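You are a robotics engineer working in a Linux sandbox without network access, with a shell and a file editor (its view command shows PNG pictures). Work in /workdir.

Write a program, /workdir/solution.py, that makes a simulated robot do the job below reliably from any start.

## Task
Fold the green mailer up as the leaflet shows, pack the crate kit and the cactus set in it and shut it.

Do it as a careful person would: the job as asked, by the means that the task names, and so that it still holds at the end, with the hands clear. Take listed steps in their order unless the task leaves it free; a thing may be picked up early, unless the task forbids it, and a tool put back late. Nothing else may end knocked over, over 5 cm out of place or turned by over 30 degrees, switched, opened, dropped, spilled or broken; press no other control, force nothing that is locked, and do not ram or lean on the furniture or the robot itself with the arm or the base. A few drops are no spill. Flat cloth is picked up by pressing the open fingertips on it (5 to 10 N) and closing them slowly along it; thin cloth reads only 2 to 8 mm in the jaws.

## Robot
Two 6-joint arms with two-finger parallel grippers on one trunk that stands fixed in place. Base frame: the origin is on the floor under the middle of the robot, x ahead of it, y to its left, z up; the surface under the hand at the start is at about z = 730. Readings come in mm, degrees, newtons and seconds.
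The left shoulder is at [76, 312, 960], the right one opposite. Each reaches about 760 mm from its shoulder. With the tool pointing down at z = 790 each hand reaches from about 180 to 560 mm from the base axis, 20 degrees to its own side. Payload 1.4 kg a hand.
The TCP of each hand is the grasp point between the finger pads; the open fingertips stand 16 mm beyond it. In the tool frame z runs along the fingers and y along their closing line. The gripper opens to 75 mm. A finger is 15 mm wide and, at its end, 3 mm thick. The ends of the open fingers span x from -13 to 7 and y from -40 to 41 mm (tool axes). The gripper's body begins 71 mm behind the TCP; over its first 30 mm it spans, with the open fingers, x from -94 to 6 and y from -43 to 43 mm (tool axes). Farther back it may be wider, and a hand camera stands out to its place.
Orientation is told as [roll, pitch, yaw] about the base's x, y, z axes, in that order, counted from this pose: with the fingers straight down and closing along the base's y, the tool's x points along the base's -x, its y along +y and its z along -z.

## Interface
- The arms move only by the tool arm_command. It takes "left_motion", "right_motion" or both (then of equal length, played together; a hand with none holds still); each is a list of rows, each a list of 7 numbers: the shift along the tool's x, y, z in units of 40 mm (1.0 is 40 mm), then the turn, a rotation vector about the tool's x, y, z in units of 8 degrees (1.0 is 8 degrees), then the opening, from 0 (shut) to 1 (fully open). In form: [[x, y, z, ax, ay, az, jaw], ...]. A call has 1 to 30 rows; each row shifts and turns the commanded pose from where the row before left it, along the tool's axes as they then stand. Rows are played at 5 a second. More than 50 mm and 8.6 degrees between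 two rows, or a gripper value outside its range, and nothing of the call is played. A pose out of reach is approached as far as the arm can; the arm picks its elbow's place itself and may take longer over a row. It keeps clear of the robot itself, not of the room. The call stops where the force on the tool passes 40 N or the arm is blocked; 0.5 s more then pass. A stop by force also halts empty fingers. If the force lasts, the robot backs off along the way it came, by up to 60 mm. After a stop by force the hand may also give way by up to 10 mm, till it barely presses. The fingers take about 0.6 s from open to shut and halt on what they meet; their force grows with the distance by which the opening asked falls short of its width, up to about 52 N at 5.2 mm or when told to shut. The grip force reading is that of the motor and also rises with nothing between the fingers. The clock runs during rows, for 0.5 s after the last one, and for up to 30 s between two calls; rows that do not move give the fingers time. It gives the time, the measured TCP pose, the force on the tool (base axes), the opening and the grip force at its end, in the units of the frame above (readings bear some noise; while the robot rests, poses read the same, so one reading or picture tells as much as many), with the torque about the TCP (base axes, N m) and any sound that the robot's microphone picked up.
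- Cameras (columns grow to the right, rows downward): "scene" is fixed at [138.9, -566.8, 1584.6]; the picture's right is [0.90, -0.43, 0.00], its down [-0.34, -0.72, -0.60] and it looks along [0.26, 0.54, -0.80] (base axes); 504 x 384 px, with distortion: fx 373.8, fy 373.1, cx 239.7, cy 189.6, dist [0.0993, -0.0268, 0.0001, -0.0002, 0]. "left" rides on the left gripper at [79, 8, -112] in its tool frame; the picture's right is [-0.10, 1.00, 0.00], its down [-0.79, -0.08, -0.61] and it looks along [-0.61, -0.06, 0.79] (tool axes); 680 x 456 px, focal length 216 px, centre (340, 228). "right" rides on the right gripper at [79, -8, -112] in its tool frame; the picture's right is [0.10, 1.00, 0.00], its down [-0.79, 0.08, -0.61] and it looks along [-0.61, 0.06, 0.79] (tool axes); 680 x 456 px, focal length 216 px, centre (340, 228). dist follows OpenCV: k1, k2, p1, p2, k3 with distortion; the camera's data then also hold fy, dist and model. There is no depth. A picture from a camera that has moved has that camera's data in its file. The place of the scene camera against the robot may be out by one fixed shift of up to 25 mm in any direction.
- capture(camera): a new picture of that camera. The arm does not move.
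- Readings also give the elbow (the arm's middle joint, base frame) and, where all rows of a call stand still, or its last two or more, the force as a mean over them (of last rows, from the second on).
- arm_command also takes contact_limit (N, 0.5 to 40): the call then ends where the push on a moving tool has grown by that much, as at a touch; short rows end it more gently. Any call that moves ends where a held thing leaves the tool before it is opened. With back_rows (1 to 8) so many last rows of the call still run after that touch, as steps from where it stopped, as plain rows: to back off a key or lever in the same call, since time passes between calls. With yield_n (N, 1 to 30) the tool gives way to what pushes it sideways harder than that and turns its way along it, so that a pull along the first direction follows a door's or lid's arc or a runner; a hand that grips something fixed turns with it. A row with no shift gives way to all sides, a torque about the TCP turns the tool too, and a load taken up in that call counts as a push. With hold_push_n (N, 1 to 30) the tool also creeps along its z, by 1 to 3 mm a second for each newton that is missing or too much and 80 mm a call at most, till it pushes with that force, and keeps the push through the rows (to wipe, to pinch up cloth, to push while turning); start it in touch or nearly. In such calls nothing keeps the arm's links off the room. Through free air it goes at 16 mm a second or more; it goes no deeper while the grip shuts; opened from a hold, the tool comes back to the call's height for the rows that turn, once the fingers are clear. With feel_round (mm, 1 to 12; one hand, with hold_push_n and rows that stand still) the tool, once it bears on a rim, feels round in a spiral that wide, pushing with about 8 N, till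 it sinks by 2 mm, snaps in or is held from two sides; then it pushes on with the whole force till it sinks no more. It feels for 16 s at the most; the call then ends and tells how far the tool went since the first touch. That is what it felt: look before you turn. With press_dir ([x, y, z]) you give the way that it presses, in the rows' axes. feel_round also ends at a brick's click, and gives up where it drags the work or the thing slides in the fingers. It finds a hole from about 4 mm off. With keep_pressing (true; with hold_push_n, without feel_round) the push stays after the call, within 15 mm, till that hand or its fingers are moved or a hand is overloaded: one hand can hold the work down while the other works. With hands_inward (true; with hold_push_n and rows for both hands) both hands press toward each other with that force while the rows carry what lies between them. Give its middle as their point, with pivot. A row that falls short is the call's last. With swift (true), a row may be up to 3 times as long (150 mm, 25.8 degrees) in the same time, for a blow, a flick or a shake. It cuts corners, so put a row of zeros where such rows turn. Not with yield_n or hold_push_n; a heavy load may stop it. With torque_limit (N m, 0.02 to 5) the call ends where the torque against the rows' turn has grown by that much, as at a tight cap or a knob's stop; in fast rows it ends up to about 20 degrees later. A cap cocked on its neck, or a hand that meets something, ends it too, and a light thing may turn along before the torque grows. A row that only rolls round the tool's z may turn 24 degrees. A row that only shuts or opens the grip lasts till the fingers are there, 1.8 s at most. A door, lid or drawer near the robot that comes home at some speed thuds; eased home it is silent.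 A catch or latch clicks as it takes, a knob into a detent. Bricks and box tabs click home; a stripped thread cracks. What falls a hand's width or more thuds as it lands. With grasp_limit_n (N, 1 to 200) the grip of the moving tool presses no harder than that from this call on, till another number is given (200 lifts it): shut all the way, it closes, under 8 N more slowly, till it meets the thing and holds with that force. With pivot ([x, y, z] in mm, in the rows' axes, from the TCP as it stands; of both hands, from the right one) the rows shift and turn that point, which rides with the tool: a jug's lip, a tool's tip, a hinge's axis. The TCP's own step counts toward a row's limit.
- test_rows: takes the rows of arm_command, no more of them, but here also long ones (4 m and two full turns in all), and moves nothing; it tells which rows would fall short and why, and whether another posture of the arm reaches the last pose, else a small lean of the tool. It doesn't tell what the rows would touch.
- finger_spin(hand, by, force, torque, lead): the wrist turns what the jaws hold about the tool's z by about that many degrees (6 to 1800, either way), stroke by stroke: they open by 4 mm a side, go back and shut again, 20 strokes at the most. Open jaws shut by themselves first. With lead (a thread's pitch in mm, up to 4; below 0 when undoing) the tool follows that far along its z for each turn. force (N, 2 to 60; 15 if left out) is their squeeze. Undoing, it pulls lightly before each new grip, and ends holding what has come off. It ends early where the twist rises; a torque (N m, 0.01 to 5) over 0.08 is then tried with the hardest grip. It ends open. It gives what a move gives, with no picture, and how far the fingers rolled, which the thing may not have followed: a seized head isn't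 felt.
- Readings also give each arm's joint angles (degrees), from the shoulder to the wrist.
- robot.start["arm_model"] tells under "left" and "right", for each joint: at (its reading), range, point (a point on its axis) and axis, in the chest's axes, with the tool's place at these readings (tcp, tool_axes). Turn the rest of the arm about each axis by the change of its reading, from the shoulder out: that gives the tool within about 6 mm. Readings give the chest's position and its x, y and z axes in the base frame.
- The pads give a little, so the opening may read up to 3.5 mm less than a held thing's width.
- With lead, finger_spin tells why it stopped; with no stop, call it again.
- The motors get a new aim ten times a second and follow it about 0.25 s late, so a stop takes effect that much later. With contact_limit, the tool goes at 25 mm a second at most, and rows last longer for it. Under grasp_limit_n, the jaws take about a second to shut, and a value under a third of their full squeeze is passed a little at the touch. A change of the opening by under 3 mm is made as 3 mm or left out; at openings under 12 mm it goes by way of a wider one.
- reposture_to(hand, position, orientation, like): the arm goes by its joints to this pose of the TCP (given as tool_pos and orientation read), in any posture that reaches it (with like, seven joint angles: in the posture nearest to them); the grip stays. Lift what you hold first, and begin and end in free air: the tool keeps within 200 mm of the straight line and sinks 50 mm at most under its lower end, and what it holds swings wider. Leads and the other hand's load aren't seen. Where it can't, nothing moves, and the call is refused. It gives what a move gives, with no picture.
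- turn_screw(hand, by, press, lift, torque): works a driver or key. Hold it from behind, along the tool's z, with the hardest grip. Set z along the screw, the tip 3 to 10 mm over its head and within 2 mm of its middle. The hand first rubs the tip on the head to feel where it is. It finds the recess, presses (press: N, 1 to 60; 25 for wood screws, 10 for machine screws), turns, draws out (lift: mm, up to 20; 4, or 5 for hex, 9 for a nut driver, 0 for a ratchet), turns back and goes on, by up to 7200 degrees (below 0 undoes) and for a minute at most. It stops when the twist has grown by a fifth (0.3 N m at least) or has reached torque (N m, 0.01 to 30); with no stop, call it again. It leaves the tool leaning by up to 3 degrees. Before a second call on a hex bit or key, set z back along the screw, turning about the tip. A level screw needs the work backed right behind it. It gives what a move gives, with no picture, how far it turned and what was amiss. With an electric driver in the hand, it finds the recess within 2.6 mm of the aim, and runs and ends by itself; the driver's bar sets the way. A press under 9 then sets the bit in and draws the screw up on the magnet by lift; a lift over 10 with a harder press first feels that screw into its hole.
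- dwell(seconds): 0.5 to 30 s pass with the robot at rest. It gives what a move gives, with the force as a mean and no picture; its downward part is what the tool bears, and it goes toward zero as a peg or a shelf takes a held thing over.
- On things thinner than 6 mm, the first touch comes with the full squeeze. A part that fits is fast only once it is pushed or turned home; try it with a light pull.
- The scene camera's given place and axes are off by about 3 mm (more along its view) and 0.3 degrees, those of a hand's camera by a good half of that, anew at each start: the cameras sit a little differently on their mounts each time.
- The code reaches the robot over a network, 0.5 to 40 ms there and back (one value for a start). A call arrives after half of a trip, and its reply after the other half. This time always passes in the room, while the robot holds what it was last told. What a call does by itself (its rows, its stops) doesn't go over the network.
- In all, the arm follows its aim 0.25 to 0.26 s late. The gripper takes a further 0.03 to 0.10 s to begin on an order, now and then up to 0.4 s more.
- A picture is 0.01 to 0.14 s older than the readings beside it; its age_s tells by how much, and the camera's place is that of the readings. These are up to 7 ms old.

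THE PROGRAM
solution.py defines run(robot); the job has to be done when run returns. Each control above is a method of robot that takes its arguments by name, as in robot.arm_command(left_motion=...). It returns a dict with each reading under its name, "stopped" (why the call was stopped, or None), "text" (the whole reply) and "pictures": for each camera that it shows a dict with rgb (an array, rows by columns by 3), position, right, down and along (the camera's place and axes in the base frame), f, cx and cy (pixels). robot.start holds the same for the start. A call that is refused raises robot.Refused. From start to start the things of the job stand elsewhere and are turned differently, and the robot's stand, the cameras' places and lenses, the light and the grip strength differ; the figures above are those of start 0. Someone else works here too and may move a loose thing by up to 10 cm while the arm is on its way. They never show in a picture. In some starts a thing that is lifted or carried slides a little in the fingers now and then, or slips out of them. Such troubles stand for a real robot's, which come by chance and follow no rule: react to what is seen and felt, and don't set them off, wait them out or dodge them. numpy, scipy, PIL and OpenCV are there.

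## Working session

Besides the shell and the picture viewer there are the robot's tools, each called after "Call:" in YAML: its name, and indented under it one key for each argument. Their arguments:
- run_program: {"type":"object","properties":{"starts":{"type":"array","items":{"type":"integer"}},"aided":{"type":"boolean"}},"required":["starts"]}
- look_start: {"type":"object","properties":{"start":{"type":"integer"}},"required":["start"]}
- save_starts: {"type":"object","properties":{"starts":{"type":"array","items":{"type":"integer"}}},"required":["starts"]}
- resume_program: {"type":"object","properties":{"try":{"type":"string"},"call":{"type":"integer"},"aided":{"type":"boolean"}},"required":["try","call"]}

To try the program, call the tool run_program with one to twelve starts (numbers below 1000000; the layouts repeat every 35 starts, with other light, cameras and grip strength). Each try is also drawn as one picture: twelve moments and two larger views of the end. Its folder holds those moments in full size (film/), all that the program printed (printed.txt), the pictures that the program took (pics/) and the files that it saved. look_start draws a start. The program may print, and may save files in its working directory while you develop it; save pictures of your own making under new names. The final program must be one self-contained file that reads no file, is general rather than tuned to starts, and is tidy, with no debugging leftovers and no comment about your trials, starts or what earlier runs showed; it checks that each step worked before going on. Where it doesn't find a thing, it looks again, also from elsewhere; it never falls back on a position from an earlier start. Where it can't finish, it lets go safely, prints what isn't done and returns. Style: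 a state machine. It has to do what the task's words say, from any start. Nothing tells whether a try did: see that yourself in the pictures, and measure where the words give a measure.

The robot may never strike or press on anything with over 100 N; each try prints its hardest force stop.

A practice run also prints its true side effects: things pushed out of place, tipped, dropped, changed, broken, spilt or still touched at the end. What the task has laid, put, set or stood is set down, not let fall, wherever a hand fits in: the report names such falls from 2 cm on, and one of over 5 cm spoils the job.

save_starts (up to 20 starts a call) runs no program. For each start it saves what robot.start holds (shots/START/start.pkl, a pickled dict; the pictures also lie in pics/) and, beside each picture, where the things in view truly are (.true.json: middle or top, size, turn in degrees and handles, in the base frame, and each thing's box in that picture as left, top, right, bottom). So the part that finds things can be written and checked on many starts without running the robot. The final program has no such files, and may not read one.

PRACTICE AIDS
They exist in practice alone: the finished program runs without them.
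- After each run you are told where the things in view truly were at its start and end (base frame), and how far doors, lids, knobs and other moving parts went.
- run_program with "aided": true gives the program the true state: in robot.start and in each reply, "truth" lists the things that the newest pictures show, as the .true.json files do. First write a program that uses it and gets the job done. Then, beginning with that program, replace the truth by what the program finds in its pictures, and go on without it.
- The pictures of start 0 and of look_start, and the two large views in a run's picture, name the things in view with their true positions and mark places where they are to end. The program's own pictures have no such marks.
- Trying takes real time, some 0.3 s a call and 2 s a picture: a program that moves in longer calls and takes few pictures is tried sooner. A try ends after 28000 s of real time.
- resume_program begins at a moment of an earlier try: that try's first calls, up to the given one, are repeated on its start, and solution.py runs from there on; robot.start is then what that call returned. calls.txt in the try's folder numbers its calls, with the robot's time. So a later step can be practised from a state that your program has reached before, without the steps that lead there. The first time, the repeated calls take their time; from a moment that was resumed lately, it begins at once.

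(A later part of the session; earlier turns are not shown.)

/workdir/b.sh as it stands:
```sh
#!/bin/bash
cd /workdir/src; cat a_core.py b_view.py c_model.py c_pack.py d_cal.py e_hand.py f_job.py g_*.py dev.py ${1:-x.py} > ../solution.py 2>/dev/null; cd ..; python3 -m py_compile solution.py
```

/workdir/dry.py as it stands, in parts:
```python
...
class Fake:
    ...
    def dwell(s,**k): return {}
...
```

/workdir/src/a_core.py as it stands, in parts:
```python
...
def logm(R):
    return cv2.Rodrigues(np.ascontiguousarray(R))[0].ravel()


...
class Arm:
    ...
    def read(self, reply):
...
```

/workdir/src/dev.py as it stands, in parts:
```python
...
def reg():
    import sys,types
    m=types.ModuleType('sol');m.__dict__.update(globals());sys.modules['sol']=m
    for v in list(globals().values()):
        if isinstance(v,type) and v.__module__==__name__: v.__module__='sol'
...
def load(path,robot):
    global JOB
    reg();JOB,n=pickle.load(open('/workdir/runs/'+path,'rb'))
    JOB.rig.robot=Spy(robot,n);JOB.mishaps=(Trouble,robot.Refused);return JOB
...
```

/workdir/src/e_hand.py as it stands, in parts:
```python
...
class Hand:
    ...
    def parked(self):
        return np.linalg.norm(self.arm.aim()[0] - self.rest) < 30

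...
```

View /workdir/tmp/a.png

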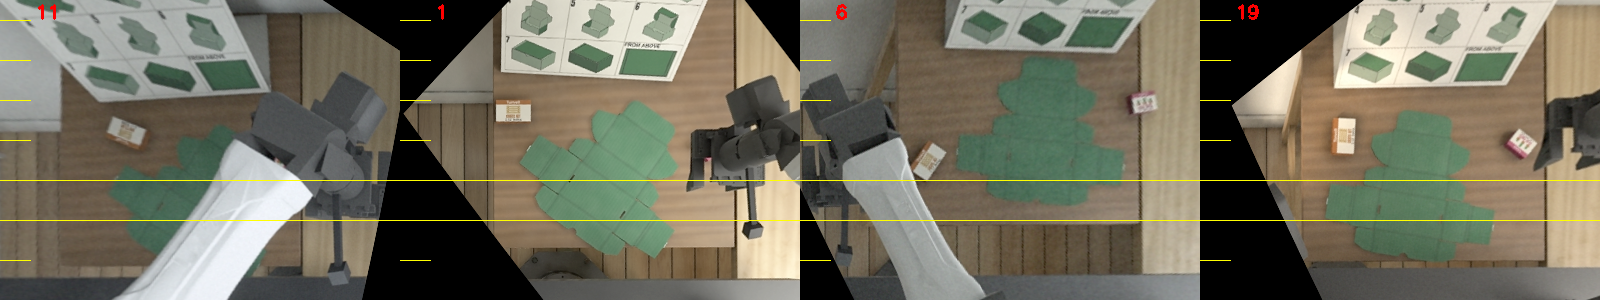

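```bash
cd /workdir; cat tmp/feas.py; cat src/dry_dev.py | head -40
```

```text
exec(open('/workdir/tmp/lib.py').read())
import traceback,multiprocessing as mp
DRY=True;Rig.wait=Rig.look=lambda s,n:None;Rig.settle=lambda s,*a,**k:None;Job.observe=lambda *a,**k:1.0;Job.check_grip=lambda *a:None;Job.bring=lambda *a:None
def mv(self,left=(),right=(),free=False,**o):
    plans={s:self.plan(self.arm[s],w) for s,w in zip(HANDS,(left,right)) if w};cl=(np.zeros((1,3)),['x'])
    n=max(len(p) for p in plans.values())
    for k in range(n):
        for s,p in plans.items():
            if k<len(p): a=self.arm[s];a.row(*p[k]);a.q=a.q_aim;a.gap=max(9,a.jaw*75 or JOB.__dict__[s].gap)
        if k%2==0 or k==n-1: W[:]=np.minimum(W,clear(self,cl)[0][:5])
    self.sounds.append('click')
Rig.move=mv
def one(p):
    global JOB,W
    JOB=j=job(0,(*p,-90));globals().update(HOME=(*p,-90));b=j.box;out=[];j.flat_place=vec(*p,-90)
    def stow(side):
        h=j.pair(side)[0];j.take=lambda p:h;j.spot=lambda *a:True;j.stow(None)
    steps=[('front',j.fold_front),('raise',j.raise_back),('set',j.set_back)]+[(s[0]+e[0]+'ear',lambda s=s,e=e:j.fold_ear(s,e)) for s,e in(('right','back'),('left','back'),('left','front'),('right','front'))]
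    steps+=[(s[0]+'side',lambda s=s:j.roll_side(s)) for s in('right','left')]+[(s[0]+'stow',lambda s=s:stow(s)) for s in HANDS]+[('tuck',j.fold_tuck)]+[(s[0]+'wing',lambda s=s:j.fold_wing(s)) for s in HANDS]+[('shut',j.shut_lid)]
    for name,f in steps:
        W=np.full(5,99.)
        for h in(j.left,j.right):
            a=h.arm;a.q=a.q_aim=a.solve(vec(270,a.sign*380,900),DOWN);a.cmd=a.fk(a.q)
        try: f()
        except Trouble as e: out.append(f'{name}:X{str(e)[4]}'+str(np.round(b.local(vec(*map(float,str(e).split('[')[1][:-1].split())))).astype(int).tolist()).replace(' ',''));continue
        bad=[f'{k}{x:.0f}' for k,x,l in zip(('arms','hands','table','joint','plank'),W,(15,5,3,3,8)) if x<l]
        if bad: out.append(name+':'+','.join(bad))
    return f'{p} '+' '.join(out)
with mp.Pool(8) as P: print('\n'.join(P.map(one,eval(sys.argv[1]))))
def hand_spheres(gap,sg):
    o=[]
    for t in np.linspace(0,1,6):
        for s in(-1,1):
            for k in(0,.5,1): o.append([-(78*t-2)*k*(t>0),s*(gap/2*(1-t)+(10+gap*.25)*t+2),12-78*t,4+7*t])
    for a in np.linspace(-79,-9,4):
        for b in np.linspace(-28,28,4): o.append([a,b,-86,16])
    for z in np.linspace(-110,-150,3): o.append([-44,0,z,33])
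    for t in np.linspace(0,1,8): o.append([82*t-44*(1-t),8*sg*t,-116*t-125*(1-t),8 if t<1 else 16])
    return np.array(o)
def bodies(a,q,j):
    t=np.linspace(0,1,7)[:,None];cap=lambda a,b,r:np.c_[a+(b-a)*t,np.full(7,r)]
    p,R,Q,A=a.chain(q);rad=unit(Q[4]-Q[5]-A[5]*((Q[4]-Q[5])@A[5]));ax=A[4]*np.sign(A[4]@rad);T=lambda *v:p+R@vec(*v)
    P=np.vstack([cap(Q[2],Q[3],38),cap(Q[3],Q[3],55),cap(Q[4]-ax*24,Q[4]+ax*21,38),cap(Q[5]-R[:,2]*6,Q[5]-R[:,2]*40,35),cap(T(-44,0,-100),T(-44,0,-130),35),cap(T(-57,0,-86),T(-20,0,-86),41),cap(T(-44,0,-140),T(85,8*a.sign,-125),20)])
    p,R=a.fk(q+a.cal[:6]);h=hand_spheres(j*75,a.sign);return P,np.c_[h[:,:3]@R.T+p,h[:,3]]
GRID=np.mgrid[-208:209:6,-104:254:6].reshape(2,-1).T+.1
GR={n:np.c_[GRID[p.holds(GRID)],np.full(p.holds(GRID).sum(),1.5)] for n,p in PANELS.items()}
def cloud(box):
    f=box.frames();return np.vstack([GR[n]@f[n][0].T+f[n][1] for n in PANELS]),sum([[n]*len(GR[n]) for n in PANELS],[])
def clear(rig,cl):
    B=[bodies(a,a.q,a.jaw) for a in rig.arm.values()];P=[b[0] for b in B];S=[b[1] for b in B]
    D=lambda X:np.linalg.norm(X[0][:,None,:3]-X[1][None,:,:3],axis=2)-X[0][:,3:]-X[1][:,3]
    d=D(P);d[28:,28:]=99
    X=np.vstack([s[12:] for s in S]+[p[:28] for p in P]);e=np.linalg.norm(X[:,None,:3]-cl[0],axis=2)-X[:,3:]
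    k=np.unravel_index(e.argmin(),e.shape);Y=np.vstack(S+[p[14:] for p in P])
    plank=(np.linalg.norm(np.maximum(np.c_[Y[:,0]-150,np.abs(Y[:,2]-835)-15],0),axis=1)-Y[:,3]).min()
    return [d.min(),D(S).min(),min((s[36:,2]-s[36:,3]).min() for s in S)-730,min(a.margin(a.q) for a in rig.arm.values()),plank,e.min()],cl[1][k[1]]+'/'+('L','R','arm','arm')[k[0]//(len(S[0])-12)]+str(k[0]%(len(S[0])-12)+12)
def dry_move(self,left=(),right=(),free=False,**o):
    import traceback
    plans={s:self.plan(self.arm[s],w) for s,w in zip(HANDS,(left,right)) if w};m=[];nm=[];cl=cloud(JOB.box)
    for k in range(max(len(p) for p in plans.values())):
        for s,p in plans.items():
            if k<len(p): a=self.arm[s];a.row(*p[k]);a.q=a.q_aim;a.gap=max(6,a.jaw*75 or JOB.__dict__[s].gap)
        c,n=clear(self,cl);m.append(c);nm.append(n)
    m=np.array(m);n=nm[m[:,5].argmin()];m=m.min(0)
    bad=[f'{k} {x:.0f}' for k,x,l in zip(('arms','hands','table','joint','plank',n),m,(25,10,5,4,10,3)) if x<l]
    if bad: print('  tight',bad,[f'{f.name}:{f.line[:40]}' for f in traceback.extract_stack()[1:-1] if f.name not in('go','move','run')][-2:])
```

```bash
cd /workdir && sed -n '/^CK s3/,$p' runs/073_start76/log.txt | cut -c1-190 | head -44
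```

```text
CK s3 fold the front wall call 115 t 205 21:19 cpu 18
117 seen r 0.92 [404.5  -2.1 -91.3]  ::  |408,-6,-92
122 pinch 5.5 r:(56,-44,4) e(-2,-4,-1) F(4,-5,21) g65 ::  |407,-6,-92
123 rolled r:(55,-42,3) e(-3,18,-20) F(2,-4,14) g11 :: F=14 |411,-6,-92
125 seen r 0.90 [406.2  -0.  -91. ] F~15 ::  |411,-6,-92
127 at edge r:(58,-101,5) e(-1,1,1) F(0,-5,1) g75 l:(26,23,-3) e(1,-2,-6) F(0,1,23) g75 ::  |411,-6,-92
129 held r:(58,-14,28) e(-2,-6,11) F(3,-4,10) g75 l:(26,24,-2) e(1,-1,-6) F(-1,2,25) g75 :: F=144 Lfe=-21 Rfe=-21 |412,-6,-92
135 seen lrs 0.85 [408.3  -1.1 -90.8] F~84 Lfe~0 Rfe~0 :: Lfe=-8 Rfe=-8 |412,-6,-92
CK s4 fold the back wall call 135 t 267 21:21 cpu 19
140 took l:(23,-49,30) e(-3,3,1) F(0,-0,1) g2 :: F=84 |417,-6,-91
148 up r:(85,58,109) e(13,10,-7) F(3,3,0) g7 l:(20,1,3) e(0,3,-3) F(0,-4,16) g75 :: F=80 B=71 lid=10 Rw=40 |388,-6,-78
MISHAP the fingers missed the lid ['fold_back', 'raise_back', 'check_grip']
CK r160 RETRY the fingers missed the lid call 160 t 327 21:23 cpu 20
163 seen lrs 0.83 [348.9  22.3 -80.2] F~79 B~32 lid~0 Lfe~0 Rfe~0 ::  |354,18,-81
   # 164 ["left hand out of reach, approached as far as the arm can: row 22 (row 22: the arm would meet the robot's body; short by 8.0 mm and 0.0 degrees)"]
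MISHAP a move was cut short: row 22 (row 22: the arm would meet the robot's body; short by 8.0 mm and 0.0 degrees) ['fold_back', 'raise_back', 'press']
   # 165 ["left hand out of reach, approached as far as the arm can: row 1 (row 1: the arm would meet the robot's body; short by 7.0 mm and 1.0 degrees)"]
   # 166 ["left hand out of reach, approached as far as the arm can: row 1 (row 1: the arm would meet the robot's body; short by 20.0 mm and 1.0 degrees)"]
   # 167 ["left hand out of reach, approached as far as the arm can: row 1 (row 1: the arm would meet the robot's body; short by 21.0 mm and 1.0 degrees)"]
   # 168 ["left hand out of reach, approached as far as the arm can: row 1 (row 1: the arm would meet the robot's body; short by 20.0 mm and 1.0 degrees)"]
CK r170 RETRY a move was cut short: row 22 (row 22: the arm would meet the robot's body; short by 8.0 mm and 0.0 degrees) call 170 t 343 21:24 cpu 22
173 seen lrs 0.80 [347.6  22.8 -80.3] F~78 B~32 lid~-0 Lfe~0 Rfe~0 ::  |353,18,-81
177 up r:(84,51,109) e(12,4,-7) F(3,3,-0) g2 l:(26,-6,-0) e(5,-4,-6) F(4,-6,29) g74 :: B=87 lid=1 Rw=9 |355,17,-81
181 lid l:(19,49,148) e(3,-2,-17) F(-0,1,1) g33 :: B=68 lid=6 tuck=5 Rw=14 |338,13,-75 tilt 14
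MISHAP the fingers missed the lid ['raise_back', 'take_lid', 'check_grip']
CK r193 RETRY the fingers missed the lid call 193 t 394 21:26 cpu 24
196 seen lrs 0.22 [347.6  22.8 -80.3] F~78 B~75 lid~-0 Lfe~0 Rfe~0 ::  |303,-16,-67 tilt 42
MISHAP the mailer is not in sight ['survey', 'look_around']
CK r202 RETRY the mailer is not in sight call 202 t 437 21:27 cpu 60
GAVE UP
```

View /workdir/runs/073_start76/film.png

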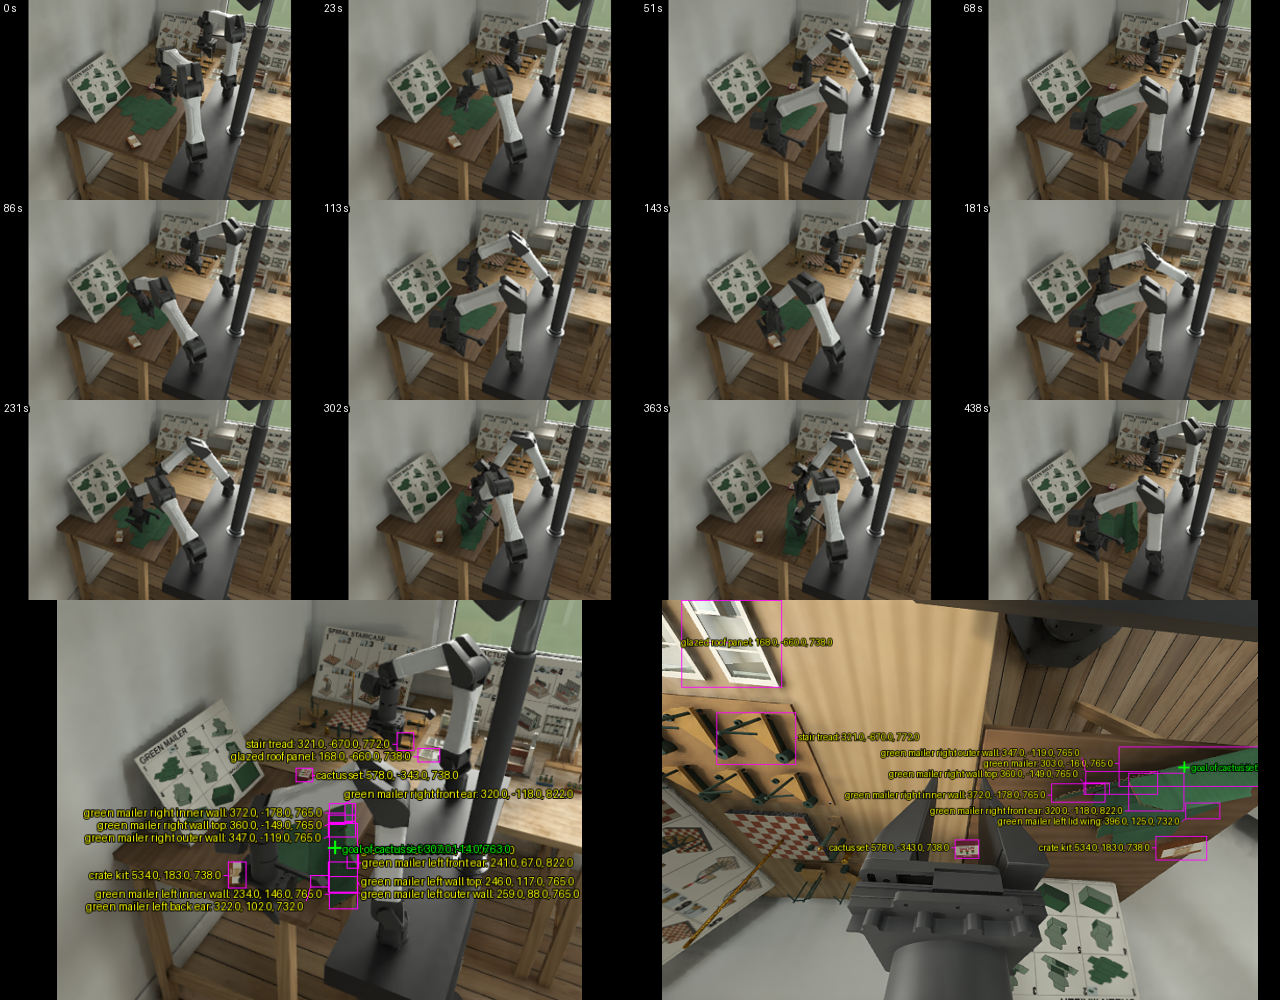

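```bash
cd /workdir && for s in 72 75 79 97; do echo == $s; sed -n '/^CK s3/,/^CK s5/p' runs/073_start$s/log.txt | grep -v "^CK s" | cut -c1-170; done; ls runs/073_start76 runs/073_start76/film
```

```text
== 72
122 seen r 0.92 [404.3  -0.1 -92.4]  ::  |410,2,-92
127 pinch 10.4 r:(61,-42,3) e(3,0,-2) F(3,-7,21) g66 ::  |409,2,-92
128 rolled r:(59,-39,2) e(1,3,-8) F(3,-7,16) g58 :: F=44 |413,2,-93
131 seen r 0.89 [409.3   0.2 -93.2] F~21 :: F=21 |414,3,-93
133 at edge r:(61,-100,6) e(1,2,-1) F(1,-6,3) g75 l:(24,24,-1) e(1,-1,-5) F(-0,-1,23) g75 ::  |414,3,-93
135 held r:(61,-18,26) e(1,-11,8) F(2,-4,10) g75 l:(24,24,-1) e(1,-1,-5) F(1,0,23) g75 :: F=142 Lfe=-15 Rfe=-15 |414,3,-93
141 seen lrs 0.93 [410.6  -1.  -92.9] F~83 :: F=84 Lfe=-1 Rfe=-1 |414,3,-92
143 took l:(26,-52,29) e(1,-1,-1) F(1,-2,1) g2 ::  |416,3,-92
151 up r:(79,56,111) e(7,8,-5) F(3,3,-0) g3 l:(15,-3,4) e(-4,-1,-3) F(-1,-4,16) g75 :: F=79 B=73 lid=14 Lw=-5 Rw=16 |384,-14,-85
155 lid l:(18,50,166) e(2,1,-2) F(1,1,2) g2 :: B=62 lid=8 tuck=-2 Lw=-1 Rw=6 |386,2,-91 tilt 16
163 held l:(12,-69,79) e(-3,2,4) F(-1,2,3) g2 :: B=139 lid=12 tuck=-0 Lbe=-7 Rbe=-7 |404,-7,-89
169 seen lrs 0.93 [399.1  -8.  -89.8] F~78 B~81 lid~2 Rw~0 ::  |402,-5,-89
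== 75
157 seen r 0.92 [400.1   0.9 -90.6]  ::  |402,-8,-92
163 pinch 8.7 r:(61,-49,3) e(4,-4,-1) F(5,-7,23) g59 ::  |400,-8,-92
164 rolled r:(53,-44,3) e(-4,14,-20) F(5,-7,16) g16 :: F=4 |404,-7,-92
166 seen r 0.93 [403.4   1.7 -90.6] F~5 ::  |405,-8,-92
MISHAP the front wall does not lift ['fold_front', 'peel_front']
CK r172 RETRY the front wall does not lift call 172 t 356 21:23 cpu 28
175 seen lrs 0.96 [404.5   1.5 -90.8] F~3 ::  |405,-8,-92
177 seen r 0.91 [403.3   0.8 -90.7]  ::  |405,-8,-92
183 pinch 4.6 r:(61,-47,4) e(4,-6,-1) F(5,-6,24) g66 ::  |403,-8,-92
184 rolled r:(56,-44,3) e(-1,-1,-7) F(4,-8,19) g54 :: F=42 |407,-7,-93
187 seen r 0.90 [407.2   2.2 -91.7] F~19 :: F=18 |408,-8,-93
189 at edge r:(61,-100,4) e(2,2,0) F(2,-7,2) g74 l:(22,21,-2) e(-1,-4,-6) F(1,0,22) g75 ::  |408,-8,-93
191 held r:(59,-20,25) e(-1,-12,7) F(2,-4,11) g74 l:(22,21,-2) e(-1,-4,-7) F(-0,-0,23) g75 :: F=141 Lfe=-13 Rfe=-13 |409,-8,-93
197 seen lrs 0.95 [409.5   2.3 -91.7] F~82 :: F=84 Lfe=-1 Rfe=-1 |408,-8,-93
201 took l:(24,-53,29) e(-2,-0,-0) F(-0,-1,-0) g2 :: F=82 |410,-8,-93
209 up r:(74,53,124) e(2,5,7) F(1,3,1) g2 l:(15,-1,3) e(-4,1,-3) F(-3,-1,14) g74 :: B=81 lid=8 Lw=-2 Rw=11 |388,-15,-89
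213 lid l:(15,47,173) e(-1,0,-3) F(-1,2,1) g2 :: B=63 lid=6 Rw=8 |384,-11,-91 tilt 19
221 held l:(11,-68,81) e(-4,2,6) F(-1,0,3) g2 :: B=139 lid=12 Lbe=-7 Rbe=-7 Rw=5 |402,-14,-92
227 seen lrs 0.94 [401.1  -2.4 -90.1] F~78 B~81 lid~2 Rw~0 ::  |399,-13,-91
== 79
72 seen r 0.92 [406.8   0.2 -88.5]  ::  |419,3,-88
76 pinch 5.1 r:(59,-48,3) e(2,-6,-1) F(3,-3,21) g64 ::  |417,3,-88
77 rolled r:(58,-40,2) e(-0,10,-14) F(1,-3,14) g36 :: F=15 |424,5,-88
79 seen r 0.88 [409.9   2.7 -88.4] F~16 ::  |424,5,-88
81 at edge r:(61,-101,5) e(2,1,1) F(1,-6,4) g75 l:(26,23,-2) e(1,-3,-7) F(-0,-1,23) g73 ::  |424,5,-88
83 held r:(60,-17,28) e(-0,-10,10) F(2,-4,10) g75 l:(26,23,-2) e(1,-3,-7) F(1,1,24) g73 :: F=141 Lfe=-14 Rfe=-14 |424,5,-88
89 seen lrs 0.92 [413.7   1.3 -88.2] F~82 :: Lfe=-1 Rfe=-1 |424,5,-88
91 took l:(26,-52,30) e(-0,-1,-0) F(1,-0,0) g2 :: F=82 |429,6,-87
99 up r:(80,53,109) e(8,6,-7) F(3,4,-0) g3 l:(15,-5,4) e(-5,-2,-2) F(-2,-4,18) g75 :: F=77 B=70 lid=18 Lw=-5 Rw=15 |389,-16,-86
103 lid l:(16,45,166) e(0,-1,-3) F(1,-2,0) g2 :: B=60 lid=13 tuck=-2 Lw=-1 Rw=7 |387,-1,-91 tilt 15
111 held l:(9,-69,81) e(-6,2,6) F(-1,1,4) g2 :: B=139 lid=14 tuck=-1 Lbe=-6 Rbe=-6 Rw=5 |418,-14,-89
117 seen lrs 0.93 [400.2  -8.  -90.3] F~75 B~81 lid~6 Rw~0 ::  |409,-4,-90
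== 97
159 seen r 0.92 [405.7  -1.  -89.5]  ::  |414,3,-88
164 pinch 15.4 r:(62,-45,4) e(4,-1,-0) F(1,-5,18) g63 ::  |414,3,-88
165 rolled r:(60,-36,3) e(2,12,-13) F(2,-5,13) g40 :: F=9 |425,5,-89
167 seen r 0.88 [415.8   0.6 -90.8] F~10 ::  |425,5,-89
169 at edge r:(51,-62,18) e(-8,41,20) F(1,-2,-0) g74 l:(23,24,-1) e(-1,-2,-5) F(-0,-1,23) g75 :: F=7 |425,5,-89
171 held r:(66,-1,14) e(6,5,-2) F(0,-1,2) g74 l:(23,23,-2) e(-1,-2,-6) F(1,-1,25) g75 ::  |425,5,-89
177 seen lrs 0.93 [414.5  -2.3 -90.7] F~7 ::  |425,5,-89
CK r177 RETRY the card does not stay folded call 177 t 410 21:24 cpu 30
179 seen r 0.92 [417.    0.1 -91. ]  ::  |425,5,-89
185 pinch 8.4 r:(60,-42,4) e(2,2,-1) F(2,-4,18) g63 ::  |428,6,-90
186 rolled r:(58,-33,2) e(-0,10,-9) F(1,-7,15) g53 :: F=48 |440,8,-91
189 seen r 0.86 [431.9   3.4 -92.5] F~23 :: F=23 |441,8,-91
191 at edge r:(62,-97,12) e(2,4,3) F(2,-8,2) g75 l:(25,24,-2) e(1,-2,-6) F(1,-1,23) g75 ::  |441,8,-91
193 held r:(61,-15,30) e(2,-8,12) F(2,-5,9) g74 l:(25,24,-2) e(1,-2,-6) F(1,-1,24) g75 :: F=140 Lfe=-12 Rfe=-12 |442,8,-91
199 seen lrs 0.93 [432.6  -0.5 -92.3] F~82 :: F=84 Lfe=-1 Rfe=-1 |442,8,-91
201 took l:(26,-52,29) e(0,-1,-1) F(1,-0,1) g2 :: F=82 |441,8,-90
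209 up r:(76,54,113) e(4,6,-4) F(3,4,-1) g3 l:(14,-3,4) e(-5,-1,-2) F(-2,-5,17) g75 :: F=80 B=70 lid=17 Lw=-4 Rw=15 |383,-10,-85
213 lid l:(16,47,167) e(-0,-1,-0) F(2,-1,2) g2 :: B=59 lid=13 tuck=-2 Lw=-1 Rw=6 |380,4,-90 tilt 14
221 held l:(10,-69,81) e(-5,1,5) F(-0,1,4) g2 :: B=139 Lbe=-6 Rbe=-6 Rw=4 |415,-1,-88
227 seen lrs 0.92 [398.2 -10.7 -89.8] F~78 B~81 lid~6 :: Rbe=-1 |408,-4,-88
runs/073_start76:
calls.txt
ck_r160.pkl
ck_r170.pkl
ck_r193.pkl
ck_r202.pkl
ck_r42.pkl
ck_s0.pkl
ck_s1.pkl
ck_s2.pkl
ck_s3.pkl
ck_s4.pkl
film
film.png
log.txt
ob_086.pkl
ob_088.pkl
ob_090.pkl
ob_101.pkl
ob_106.pkl
ob_109.pkl
ob_112.pkl
ob_115.pkl
ob_117.pkl
ob_125.pkl
ob_135.pkl
ob_163.pkl
ob_173.pkl
ob_196.pkl
pics
printed.txt
solution.py

runs/073_start76/film:
00_0s.png
01_23s.png
02_51s.png
03_68s.png
04_86s.png
05_113s.png
06_143s.png
07_181s.png
08_231s.png
09_302s.png
10_363s.png
11_438s.png
```

```bash
cd /workdir && cat > src/x.py <<'E'
def run(robot):
    robot.dwell(seconds=0.5)
E
./b.sh
```

```text
(no output)
```

Call:
resume_program:
  try: "runs/073_start76"
  call: 135
  aided: true

```text
start 76: the program ran to its end; ended at 268 s after 1 calls; force stops 0; side effects: order kit broken; picture: runs/076_start76/film.png
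truly, at the start (base frame, mm): green mailer middle [443.0, -99.0, 731.0], turned -96.0 degrees; crate kit middle [440.0, 183.0, 738.0], turned -35.0 degrees; green mailer inside top [447.0, -99.0, 733.0], turned -96.0 degrees; cactus set middle [578.0, -343.0, 738.0], turned -81.0 degrees; green mailer left front ear middle [379.0, 10.0, 731.0], turned to -0.0 degrees (shut 90.0, open 0.0); green mailer front wall middle [367.0, -91.0, 731.0], turned to 0.0 degrees (shut 90.0, open 0.0); glazed roof panel middle [168.0, -660.0, 738.0], turned 180.0 degrees; stair tread middle [321.0, -670.0, 772.0], turned -180.0 degrees; green mailer left outer wall middle [455.0, 13.0, 731.0], turned to -0.0 degrees (shut 90.0, open 0.0); green mailer left wall top middle [459.0, 45.0, 731.0], turned to -0.0 degrees (shut 90.0, open 0.0); green mailer left inner wall middle [462.0, 76.0, 731.0], turned to -0.0 degrees (shut 90.0, open 0.0); stair tread middle [418.0, -670.0, 772.0], turned -180.0 degrees; green mailer right front ear middle [357.0, -191.0, 731.0], turned to -0.0 degrees (shut 90.0, open 0.0); green mailer left back ear middle [530.0, -7.0, 731.0], turned to 0.0 degrees (shut 90.0, open 0.0); stair tread middle [321.0, -762.0, 772.0], turned -180.0 degrees; green mailer back wall middle [521.0, -107.0, 731.0], turned to -0.0 degrees (shut 90.0, open 0.0)
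truly, at the end (base frame, mm): green mailer middle [412.0, -6.0, 732.0], turned -92.0 degrees; crate kit middle [534.0, 183.0, 738.0], turned -60.0 degrees; green mailer inside top [416.0, -6.0, 733.0], turned -92.0 degrees; cactus set middle [578.0, -343.0, 738.0], turned -81.0 degrees; green mailer left inner wall middle [417.0, 171.0, 732.0], turned to -0.0 degrees (shut 90.0, open 0.0); green mailer right inner wall middle [407.0, -182.0, 732.0], turned to 0.0 degrees (shut 90.0, open 0.0); green mailer left wall top middle [416.0, 139.0, 732.0], turned to 0.2 degrees (shut 90.0, open 0.0); green mailer right wall top middle [408.0, -150.0, 732.0], turned to -0.0 degrees (shut 90.0, open 0.0); green mailer left front ear middle [361.0, 96.0, 759.0], turned to -8.5 degrees (shut 90.0, open 0.0); green mailer right front ear middle [355.0, -105.0, 759.0], turned to -8.5 degrees (shut 90.0, open 0.0); stair tread middle [321.0, -670.0, 772.0], turned -180.0 degrees; glazed roof panel middle [168.0, -660.0, 738.0], turned 180.0 degrees; green mailer left outer wall middle [415.0, 107.0, 732.0], turned to -0.0 degrees (shut 90.0, open 0.0); green mailer right outer wall middle [409.0, -118.0, 732.0], turned to 0.0 degrees (shut 90.0, open 0.0); stair tread middle [418.0, -670.0, 772.0], turned -180.0 degrees; newel post middle [520.0, -642.0, 769.0], turned 180.0 degrees
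truly, parts that move: green mailer left front ear turns from 90 (shut) to 0 (open) degrees: -0 at the start, -20.9 to 0.3 on the way, -8.5 at the end; green mailer front wall turns from 90 (shut) to 0 (open) degrees: 0 at the start, 0 to 143.8 on the way, 85.6 at the end; green mailer left outer wall turns from 90 (shut) to 0 (open) degrees: -0 at the start, -0 to 0.3 on the way, -0 at the end; green mailer left wall top turns from 90 (shut) to 0 (open) degrees: -0 at the start, -0 to 0.3 on the way, 0.2 at the end; green mailer left inner wall turns from 90 (shut) to 0 (open) degrees: -0 at the start, -0 to -0 on the way, -0 at the end; green mailer right front ear turns from 90 (shut) to 0 (open) degrees: -0 at the start, -20.9 to 0.2 on the way, -8.5 at the end; green mailer left back ear turns from 90 (shut) to 0 (open) degrees: 0 at the start, 0 to 0.4 on the way, 0.4 at the end; green mailer back wall turns from 90 (shut) to 0 (open) degrees: -0 at the start, -0.1 to 0.2 on the way, 0 at the end
```

```bash
cd /workdir; sed -n '/^CK s5/,$p' runs/073_start75/log.txt | grep -v "^CK s" | cut -c1-170 | head -16; for s in 72 79 97; do echo == $s; sed -n '/^CK s5/,/^CK s7/p' runs/073_start$s/log.txt | grep -v "^CK s" | cut -c1-170; done
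```

```text
229 lid l:(24,57,140) e(-2,2,-3) F(-0,0,5) g2 :: B=85 lid=2 Lbe=-1 Rbe=-1 |399,-13,-91
231 seen r 0.92 [397.   -2.7 -90.1] B~84 Rw~0 ::  |399,-13,-91
242 157 r:(56,24,6) e(5,-7,-10) F(2,1,-1) g0 :: Rbe=137 |397,-12,-92
250 seen lrs 0.95 [399.5  -1.5 -90.5] F~78 B~81 Rbe~73 Rw~0 :: Rbe=74 |397,-12,-92
CK r250 RETRY the card does not stay folded call 250 t 555 21:31 cpu 36
252 lid l:(23,57,142) e(-2,3,-0) F(1,0,5) g2 :: F=80 |397,-12,-92
254 seen r 0.93 [394.8  -1.9 -90.6] B~84 Rw~0 ::  |397,-12,-92
263 157 r:(57,24,6) e(5,-6,-10) F(2,-1,-2) g0 :: Rbe=133 |397,-12,-92
271 seen lrs 0.95 [393.9   0.1 -90.4] F~78 B~81 Rbe~75 Rw~0 :: Rbe=76 |391,-11,-92
CK r271 RETRY the card does not stay folded call 271 t 595 21:33 cpu 38
273 lid l:(24,55,141) e(-2,1,-1) F(-0,-1,5) g2 ::  |390,-10,-92
275 seen r 0.93 [388.6  -0.2 -90.4] B~84 Rw~0 ::  |390,-10,-92
278 85 r:(86,21,29) e(-4,5,13) F(1,0,1) g0 :: Rbe=90 |390,-10,-92
286 seen lrs 0.95 [392.2   0.7 -90.4] F~78 B~82 Rbe~75 Rw~0 :: Rbe=76 |390,-10,-92
CK r286 RETRY the card does not stay folded call 286 t 629 21:34 cpu 40
288 lid l:(24,56,141) e(-2,1,-1) F(0,-1,4) g2 ::  |389,-10,-92
== 72
171 lid l:(26,54,140) e(1,-1,-3) F(0,0,4) g2 :: B=85 lid=1 Lbe=-1 Rbe=-1 |401,-6,-89
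173 seen r 0.91 [393.8  -8.3 -89.5] B~85 Rw~0 ::  |401,-6,-89
182 157 r:(53,29,16) e(1,-1,0) F(1,-3,1) g0 :: B=83 Rbe=163 |393,-6,-89
190 seen lrs 0.93 [389.5  -8.5 -89.6] F~78 B~81 Rbe~101 Rw~0 :: Rbe=99 |393,-6,-89
192 lid r:(27,55,141) e(1,0,-1) F(0,2,7) g2 :: B=86 |392,-6,-89
194 seen l 0.91 [386.8  -8.6 -90.1] B~85 Rw~0 ::  |392,-6,-89
203 157 l:(53,28,14) e(2,-1,-1) F(2,-1,2) g0 :: Lbe=153 |388,-7,-89
211 seen lrs 0.93 [384.2  -9.  -89.7] F~78 B~82 Lbe~89 Rw~0 ::  |389,-6,-89
== 79
119 lid l:(28,45,137) e(2,-4,-5) F(-0,3,5) g2 :: B=86 lid=6 Lbe=-1 Rbe=-1 |409,-4,-89
121 seen r 0.88 [394.8  -7.1 -89.9] B~85 Rw~0 ::  |409,-4,-89
130 157 r:(53,29,14) e(2,-1,-2) F(0,-2,1) g0 :: Rbe=152 |407,-4,-89
138 seen lrs 0.93 [396.2  -6.5 -90.1] F~75 B~82 Rbe~92 Rw~0 ::  |406,-3,-90
140 lid r:(26,46,139) e(1,-4,-3) F(-0,1,2) g2 :: Rbe=91 |405,-3,-90
142 seen l 0.50 [396.7  -5.4 -88.4] B~87 Rw~0 ::  |405,-3,-90
153 157 l:(50,30,17) e(-1,1,1) F(0,-2,2) g0 :: Lbe=169 |403,-4,-90
161 seen lrs 0.95 [393.1  -7.1 -90.3] F~75 B~82 Lbe~100 Rw~0 ::  |402,-4,-90
== 97
229 lid l:(26,47,141) e(1,-4,-2) F(-1,3,3) g2 :: B=87 lid=5 Lbe=-1 |404,-3,-88
231 seen r 0.92 [392.5  -9.3 -89.3] B~86 ::  |403,-3,-88
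240 157 r:(53,31,17) e(2,1,2) F(1,-1,0) g0 :: tuck=-0 Rbe=152 |400,-3,-88
248 seen lrs 0.94 [390.   -9.8 -89.5] F~78 B~82 Rbe~92 :: Rbe=91 |400,-3,-88
250 lid r:(25,50,141) e(-0,0,-1) F(-2,3,3) g2 ::  |399,-3,-88
252 seen l 0.86 [390.   -8.1 -89.3] B~86 ::  |399,-3,-88
261 157 l:(54,29,13) e(2,-0,-2) F(1,-2,2) g0 :: Lbe=148 |398,-3,-88
269 seen lrs 0.94 [387.5 -10.8 -89.3] F~78 B~82 Lbe~86 ::  |398,-3,-88
```

```bash
cd /workdir && python3 - <<'E'
exec(open('/workdir/tmp/lib.py').read())
np.set_printoptions(precision=2)
reg()
for s in (72,75,79,97):
    j,n=pickle.load(open(f'/workdir/runs/073_start{s}/ck_s5.pkl','rb'))
    for k,a in j.rig.arm.items(): print(s,k[0],'half',(a.lag[1]-a.lag[0])/2,'mid',a.lag.mean(0),'drift',a.q_cmd-a.q)
E
sed -n '/^CK s7/,$p' runs/073_start79/log.txt | grep -v "^CK s" | cut -c1-190 | head -48; cat crop.py side.py | head -40; ls runs/073_start75/pics | sed -n '55,75p' | tr '\n' ' '
```

```text
72 l half [0.12 0.57 0.19 0.24 0.3  0.15] mid [ 0.11  0.19 -0.14  0.1   0.06  0.11] drift [-0.26 -1.33  1.86 -1.65  0.25  0.31]
72 r half [0.22 0.67 0.23 0.48 0.4  0.13] mid [ 0.06 -0.37 -0.17  0.67  0.1   0.07] drift [-0.27 -1.01 -0.36  1.58  0.49  0.15]
75 l half [0.23 0.67 0.28 0.07 0.37 0.12] mid [-0.16  0.02 -0.14  0.09 -0.02 -0.  ] drift [-0.84 -2.29  2.5  -1.67  0.29 -0.03]
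75 r half [ 0.19  1.41 -0.2  -0.12  0.31  0.14] mid [-0.15 -0.3   0.66 -0.48 -0.15  0.05] drift [-0.28  0.33  0.42 -0.04  0.21  0.26]
79 l half [0.12 0.58 0.36 0.3  0.25 0.18] mid [ 0.01  0.32 -0.33  0.11 -0.07 -0.1 ] drift [-0.13 -0.17 -0.09 -0.02  0.21  0.09]
79 r half [0.12 0.62 0.19 0.22 0.34 0.28] mid [ 0.05 -0.02  0.19 -0.13  0.05 -0.03] drift [ 0.06 -0.35  0.21  0.11  0.42  0.5 ]
97 l half [0.23 0.66 0.43 0.3  0.4  0.17] mid [ 0.02  0.13 -0.21  0.05  0.03  0.01] drift [-0.35 -0.45  0.59 -0.62  0.4   0.12]
97 r half [ 0.45  0.34  0.57  0.11  0.43 -0.13] mid [-0.23  0.49  0.15 -0.21 -0.21 -0.22] drift [-0.75  0.36  0.74 -0.02  0.44 -0.59]
163 took r:(40,-55,28) e(1,-0,-1) F(0,0,0) g2 :: F=74 B=80 Lbe=101 |408,-4,-90
166 seen l 0.58 [398.6  -7.4 -88.8] B~81 ::  |407,-4,-90
178 144 l:(57,-34,16) e(1,-5,-2) F(1,0,-0) g0 :: Lfe=148 |411,-8,-92
186 seen lrs 0.93 [400.5 -12.9 -91.9] F~71 B~78 Lfe~79 Rw~0 :: Lfe=88 |411,-9,-91
190 took l:(39,-56,28) e(-2,-1,-0) F(0,1,1) g2 :: F=71 B=78 |417,-8,-91
193 seen r 0.74 [405.7  -8.1 -92.8] B~78 Lfe~79 Rw~0 ::  |415,-7,-91
202 144 r:(59,-34,15) e(3,-3,-3) F(1,1,-0) g0 :: Rfe=144 |416,-3,-90
210 seen lrs 0.91 [405.2  -7.1 -90.4] F~70 B~77 Lfe~79 Rfe~1 Rw~0 :: Rfe=86 |416,-3,-90
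CK r210 RETRY the card does not stay folded call 210 t 509 21:34 cpu 29
213 took l:(33,-52,33) e(-4,5,3) F(1,-0,1) g2 :: F=69 B=72 |430,-14,-89
216 seen r 0.89 [415.2 -17.2 -89.7] B~70 Lfe~79 Rfe~1 Rw~0 ::  |429,-14,-89
227 144 r:(59,-34,16) e(3,-3,-3) F(0,2,-2) g0 :: Rfe=145 |429,-14,-89
235 seen lrs 0.95 [418.4 -18.5 -89.7] F~68 B~71 Lfe~79 Rfe~88 Rw~0 :: Rfe=86 |429,-14,-89
237 seen r 0.98 [416.  -17.  -89.7] F~68 Lfe~79 Rw~0 ::  |429,-14,-89
239 took r:(15,-59,27) e(0,-0,-0) F(1,-1,1) g2 ::  |430,-14,-89
245 seen lrs 0.90 [404.1  -2.4 -90.1] Lfe~79 Rw~0 ::  |415,2,-89
247 lid l:(27,49,137) e(1,-2,-5) F(0,-1,3) g2 :: B=84 |415,2,-89
249 seen r 0.92 [401.1  -1.4 -89.9] B~84 Lfe~79 Rw~0 ::  |415,2,-89
260 up r:(97,-4,107) e(3,-1,-2) F(0,-0,-1) g0 l:(29,69,137) e(6,0,-5) F(2,-1,3) g2 :: B=81 Ro=75 Rt=7 Ri=6 |416,10,-89 tilt 3
261 seen r 0.72 [403.5   7.8 -89.3] B~77 Ro~73 Rw~0 ::  |416,10,-89 tilt 3
263 over r:(48,21,51) e(-3,23,23) F(8,-7,9) g36 :: B=84 lid=9 tuck=1 Ro=86 Rt=78 Ri=48 |422,20,-85
267 shut r:(67,3,26) e(-8,7,7) F(-2,2,1) g9 :: B=82 lid=5 Rfe=90 Ro=90 Rt=66 Ri=114 |414,21,-88 tilt 1
268 rocked r:(67,-1,20) e(-8,2,2) F(-3,0,12) g9 :: F=68 Rt=76 Ri=104 |414,21,-88 tilt 2
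   # 269 ['stops so far: 1, the hardest at 40 N', 'stopped in row 3 (right hand): the force on the tool passed its limit at 40 N (the readings are from after the stop); the commanded pose is
MISHAP a move was cut short: stopped in row 3 (right hand): the force on the tool passed its limit at 40 N (the readings are from after the stop); the comman ['roll_side', 'lock_tab']
   # 270 ['stops so far: 1, the hardest at 40 N']
   # 271 ['stops so far: 1, the hardest at 40 N']
   # 272 ['stops so far: 1, the hardest at 40 N']
   # 273 ['stops so far: 1, the hardest at 40 N']
   # 274 ['stops so far: 1, the hardest at 40 N']
   # 275 ['stops so far: 1, the hardest at 40 N']
CK r275 RETRY a move was cut short: stopped in row 3 (right hand): the force on the tool passed its limit at 40 N (the readings are from after the stop); the commanded pose is now the measur
278 seen lrs 0.54 [396.7  11.9 -90.8] Lfe~79 Ro~88 Rt~58 Ri~54 Rw~0 ::  |413,16,-89
   # 279 ['stops so far: 1, the hardest at 40 N']
   # 280 ['stops so far: 1, the hardest at 40 N']
280 lid l:(30,47,134) e(4,-4,-8) F(-0,1,2) g2 :: lid=8 |402,21,-90
   # 281 ['stops so far: 1, the hardest at 40 N']
282 seen r 0.84 [388.6  16.9 -90.9] B~83 Lfe~79 Rt~58 Ri~54 Rw~0 ::  |402,20,-90
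   # 283 ['stops so far: 1, the hardest at 40 N']
   # 284 ['stops so far: 1, the hardest at 40 N']
284 up r:(68,-9,63) e(2,-5,-3) F(1,0,-2) g74 l:(25,70,133) e(2,-0,-9) F(-0,-1,1) g2 :: lid=5 |404,21,-91 tilt 3
285 seen r 0.66 [395.6  19.9 -90.9] B~80 Ro~90 Rt~58 Ri~54 Rw~0 ::  |404,21,-91 tilt 3
   # 286 ['stops so far: 1, the hardest at 40 N']
   # 287 ['stops so far: 1, the hardest at 40 N']
287 over r:(52,10,42) e(1,12,15) F(7,-6,8) g36 :: B=84 lid=17 |399,33,-86 tilt 10
   # 288 ['stops so far: 1, the hardest at 40 N']
   # 289 ['stops so far: 1, the hardest at 40 N']
   # 290 ['stops so far: 1, the hardest at 40 N']
#!/usr/bin/env python3
"""crop.py RUN indices (0=first, -1=last).. : zoomed scene crops (or hand pictures) -> tmp/a.png"""
import sys,glob,cv2,numpy as np,os,json
run=sorted(glob.glob('/workdir/runs/'+sys.argv[1]+'*'))[-1];ims=[]
for n in sys.argv[2:]:
    f=sorted(glob.glob(run+'/pics/*.png'),key=lambda f:int(os.path.basename(f).split('_')[0]))[int(n)];im=cv2.imread(f)
    if 'scene' in f:
        c=json.load(open(f[:-3]+'json'));d=np.array([390,0,790])-c['position'];z=d@c['along']
        x,y=int(c['cx']+c['f']*(d@c['right'])/z),int(c['cy']+c['f']*(d@c['down'])/z);k=int(c['f']/z*210)
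        im=cv2.resize(cv2.getRectSubPix(im,(2*k,2*k),(x,y)),(400,400),interpolation=cv2.INTER_CUBIC)
    else: im=cv2.resize(im[::-1,::-1],(596,400),interpolation=cv2.INTER_AREA)
    im=(255*(im/255.)**.7).astype(np.uint8);cv2.putText(im,n,(5,18),0,0.6,(0,255,255),2);ims.append(im)
cv2.imwrite('/workdir/tmp/a.png',np.hstack(ims))
#!/usr/bin/env python3
"""side.py RUN idx.. : zoomed crops of the side camera"""
import sys,glob,cv2,numpy as np,os,json
run=sorted(glob.glob('/workdir/runs/'+sys.argv[1]+'*'))[-1];ims=[]
for n in sys.argv[2:]:
    f=sorted(glob.glob(run+'/pics/*.png'),key=lambda f:int(os.path.basename(f).split('_')[0]))[int(n)];im=cv2.imread(f)
    c=json.load(open(f[:-3]+'json'));d=np.array([410,0,830])-c['position'];z=d@c['along']
    x,y=int(c['cx']+c['f']*(d@c['right'])/z),int(c['cy']+c['f']*(d@c['down'])/z);k=int(c['f']/z*115)
    im=cv2.resize(cv2.getRectSubPix(im,(2*k,2*k),(x,y)),(330,330),interpolation=cv2.INTER_CUBIC)
    if 'scene' not in f: im=im[::-1,::-1].copy()
    im=(255*(im/255.)**.6).astype(np.uint8);cv2.putText(im,n,(5,18),0,0.6,(0,255,255),2);ims.append(im)
cv2.imwrite('/workdir/tmp/a.png',np.hstack(ims))
087_right.json 087_right.png 091_right.json 091_right.png 095_right.json 095_right.png 098_right.json 098_right.png 102_right.json 102_right.png 106_right.json 106_right.png 109_right.json 109_right.png 113_right.json 113_right.png 117_right.json 117_right.png 120_right.json 120_right.png 124_right.json 
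```

```bash
cd /workdir && python3 - <<'E'
exec(open('/workdir/tmp/lib.py').read())
np.set_printoptions(precision=1)
reg()
for s in (72,75,79,97):
  for f in [f'ck_s{k}' for k in range(1,10)]:
    try: j,n=pickle.load(open(f'/workdir/runs/073_start{s}/{f}.pkl','rb'))
    except: continue
    print(s,f[3:],*[f"{k[0]} {a.cmd[0]-a.read_pose[0]} {np.degrees(logm(a.cmd[1]@a.read_pose[1].T))} {'P' if j.__dict__[k].parked() else '-'}" for k,a in j.rig.arm.items()])
print(j.rig.reply['text'][:1500])
E
```

```text
72 s1 l [0.9 0.9 0. ] [-0.2 -0.1 -0.1] P r [-2.   1.1  1.3] [0.2 0.  0.1] P
72 s2 l [ 0.9 -0.1 -0.4] [-0.4  0.3 -0.4] P r [-2.1  0.3  0.2] [0.2 0.2 0.2] P
72 s3 l [ 1.2 -2.8  1.4] [-0.2 -0.3 -0.2] P r [-1.7  2.4 10.1] [ 0.5 -0.6  0.2] -
72 s4 l [ 0.6 -1.2 -1.5] [-0.1 -0.2 -0.1] P r [-4.  -1.6  4.6] [-0.4  0.3 -0.5] P
72 s5 l [-2.5  0.7 -3. ] [ 0.5 -1.   0.6] P r [-4.8 -1.1  5.9] [-0.4  0.4 -0.4] P
72 s6 l [-4.6 -0.4 -0.4] [ 0.4 -0.7  0.5] P r [-4.2  0.5  4.7] [-0.5  0.2  0.3] P
72 s7 l [-2.7  1.1 -0.7] [ 0.7 -1.5 -0.2] P r [-3.8 -0.7  4.5] [-0.5  0.2 -0.5] P
75 s1 l [-1.   0.1 -0.3] [-0.3 -0.1  0. ] P r [-3.9  0.9  0.6] [ 0.   0.2 -0.1] P
75 s2 l [-1.3 -2.   0.1] [-0.4 -0.3 -0.3] P r [-1.3  0.4 -0.5] [ 0.3 -0.   0.1] P
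75 s3 l [ 0.   0.  -0.1] [0. 0. 0.] P r [-0.1  1.1  2.8] [ 0.5 -0.5  0.2] -
75 s4 l [-0.4 -0.1  2.1] [-0.2 -0.5  0.5] P r [-3.4 -1.9 -0.6] [ 0.   1.  -0.6] P
75 s5 l [-5.6  2.8 -1.7] [ 0.7 -1.3  0.8] P r [-2.6 -0.8 -2.6] [ 0.   0.8 -0.6] P
79 s1 l [1.4 0.2 2.2] [ 0.  -0.6 -0.3] P r [-2.6  0.5  1.4] [ 0.2 -0.1  0.1] P
79 s2 l [-0.8 -1.1  0.8] [-0.5 -0.2  0.1] P r [-1.7  0.   1.2] [ 0.3 -0.1  0.3] P
79 s3 l [ 1.  -3.7  8.4] [-1.1 -0.7 -0.3] - r [0.8 0.6 1. ] [-0.  -0.5  0.3] P
79 s4 l [1.8 0.4 0.7] [-0.1 -0.3 -0.4] P r [-3.7 -0.9  1. ] [-0.4  0.2 -0.3] P
79 s5 l [0.3 1.1 0.9] [ 0.2 -0.2  0.2] P r [-1.4 -0.2  0.8] [-0.4  0.1 -0.5] P
79 s6 l [-0.7  1.5 -0.7] [0.4 0.1 0.2] P r [-2.4 -0.2  1.9] [-0.3 -0.1  0.1] P
79 s7 l [2.8 2.  2.5] [ 0.5 -0.6 -0.2] P r [-2.7 -0.8  0.6] [-0.3  0.1 -0.4] P
79 s8 l [1.8 2.2 2. ] [ 0.3 -0.1  0.3] P r [ 0.4 -1.9  4. ] [-0.4 -0.5 -0.7] P
79 s9 l [3.7 3.1 2.1] [ 0.4 -0.9  0.5] P r [-2.3 -1.2  0.9] [-0.3 -0.1 -0.5] P
97 s1 l [1.5 0.  0.6] [-0.2 -0.8 -0.1] P r [-2.7 -0.3 -0.2] [ 0.1 -0.1 -0.1] P
97 s2 l [-1.9 -1.6 -1.1] [-0.5 -0.1  0.1] P r [-1.7  0.1  1. ] [0.4 0.1 0.1] P
97 s3 l [0.1 0.  0. ] [0. 0. 0.] P r [-4.4 -0.3 -1. ] [0.4 0.4 0. ] -
97 s4 l [ 0.7 -1.5  1.9] [-0.2 -0.6  0.1] P r [-6.7 -4.1 -2.7] [-0.   1.2 -0.3] P
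97 s5 l [-1.   2.2 -0.8] [ 0.5 -0.3  0.4] P r [-5.2 -3.5 -4.2] [-0.2  1.1 -0.2] P
97 s6 l [-2.4  1.8  2.1] [0.4 0.3 0.7] P r [-5.  -3.4 -4. ] [-0.6  0.8  0.1] P
97 s7 l [1.3 4.4 3.3] [ 0.8 -0.2 -0.1] P r [-5.7 -3.  -3.3] [-0.3  1.2 -0.7] P
t: 670.2
left_tool_pos: [271.8, 379.3, 917.2]
left_orientation: [-3.5, -1.9, 0.3]
left_wrist_force: [0.1, 0.1, -0.6]
left_ft_torque: [-0.03, 0.01, -0.01]
left_finger_gap: 0.0
left_grasp_force: 39.6
left_joint angles: [-19.7, 0.3, 0.0, 118.6, 60.5, 86.1, -19.4]
left_elbow: [80.0, 306.9, 1224.2]
right_tool_pos: [292.7, -381.5, 918.1]
right_orientation: [-2.1, -4.9, 4.7]
right_wrist_force: [3.5, -0.1, 1.3]
right_ft_torque: [0.02, 0.03, 0.0]
right_finger_gap: 75.1
right_grasp_force: 0.1
right_joint angles: [-15.6, 0.2, 0.0, 118.0, 56.5, 90.3, -20.2]
right_elbow: [79.9, -306.1, 1224.1]
right joints allow a turn about the tool's z of: [150.0, -100.0]
chest position: [0.0, 0.1, 960.0]
chest axes: [[1.0, 0.0, 0.0], [0.0, 1.0, 0.0], [0.0, 0.0, 1.0]]
```

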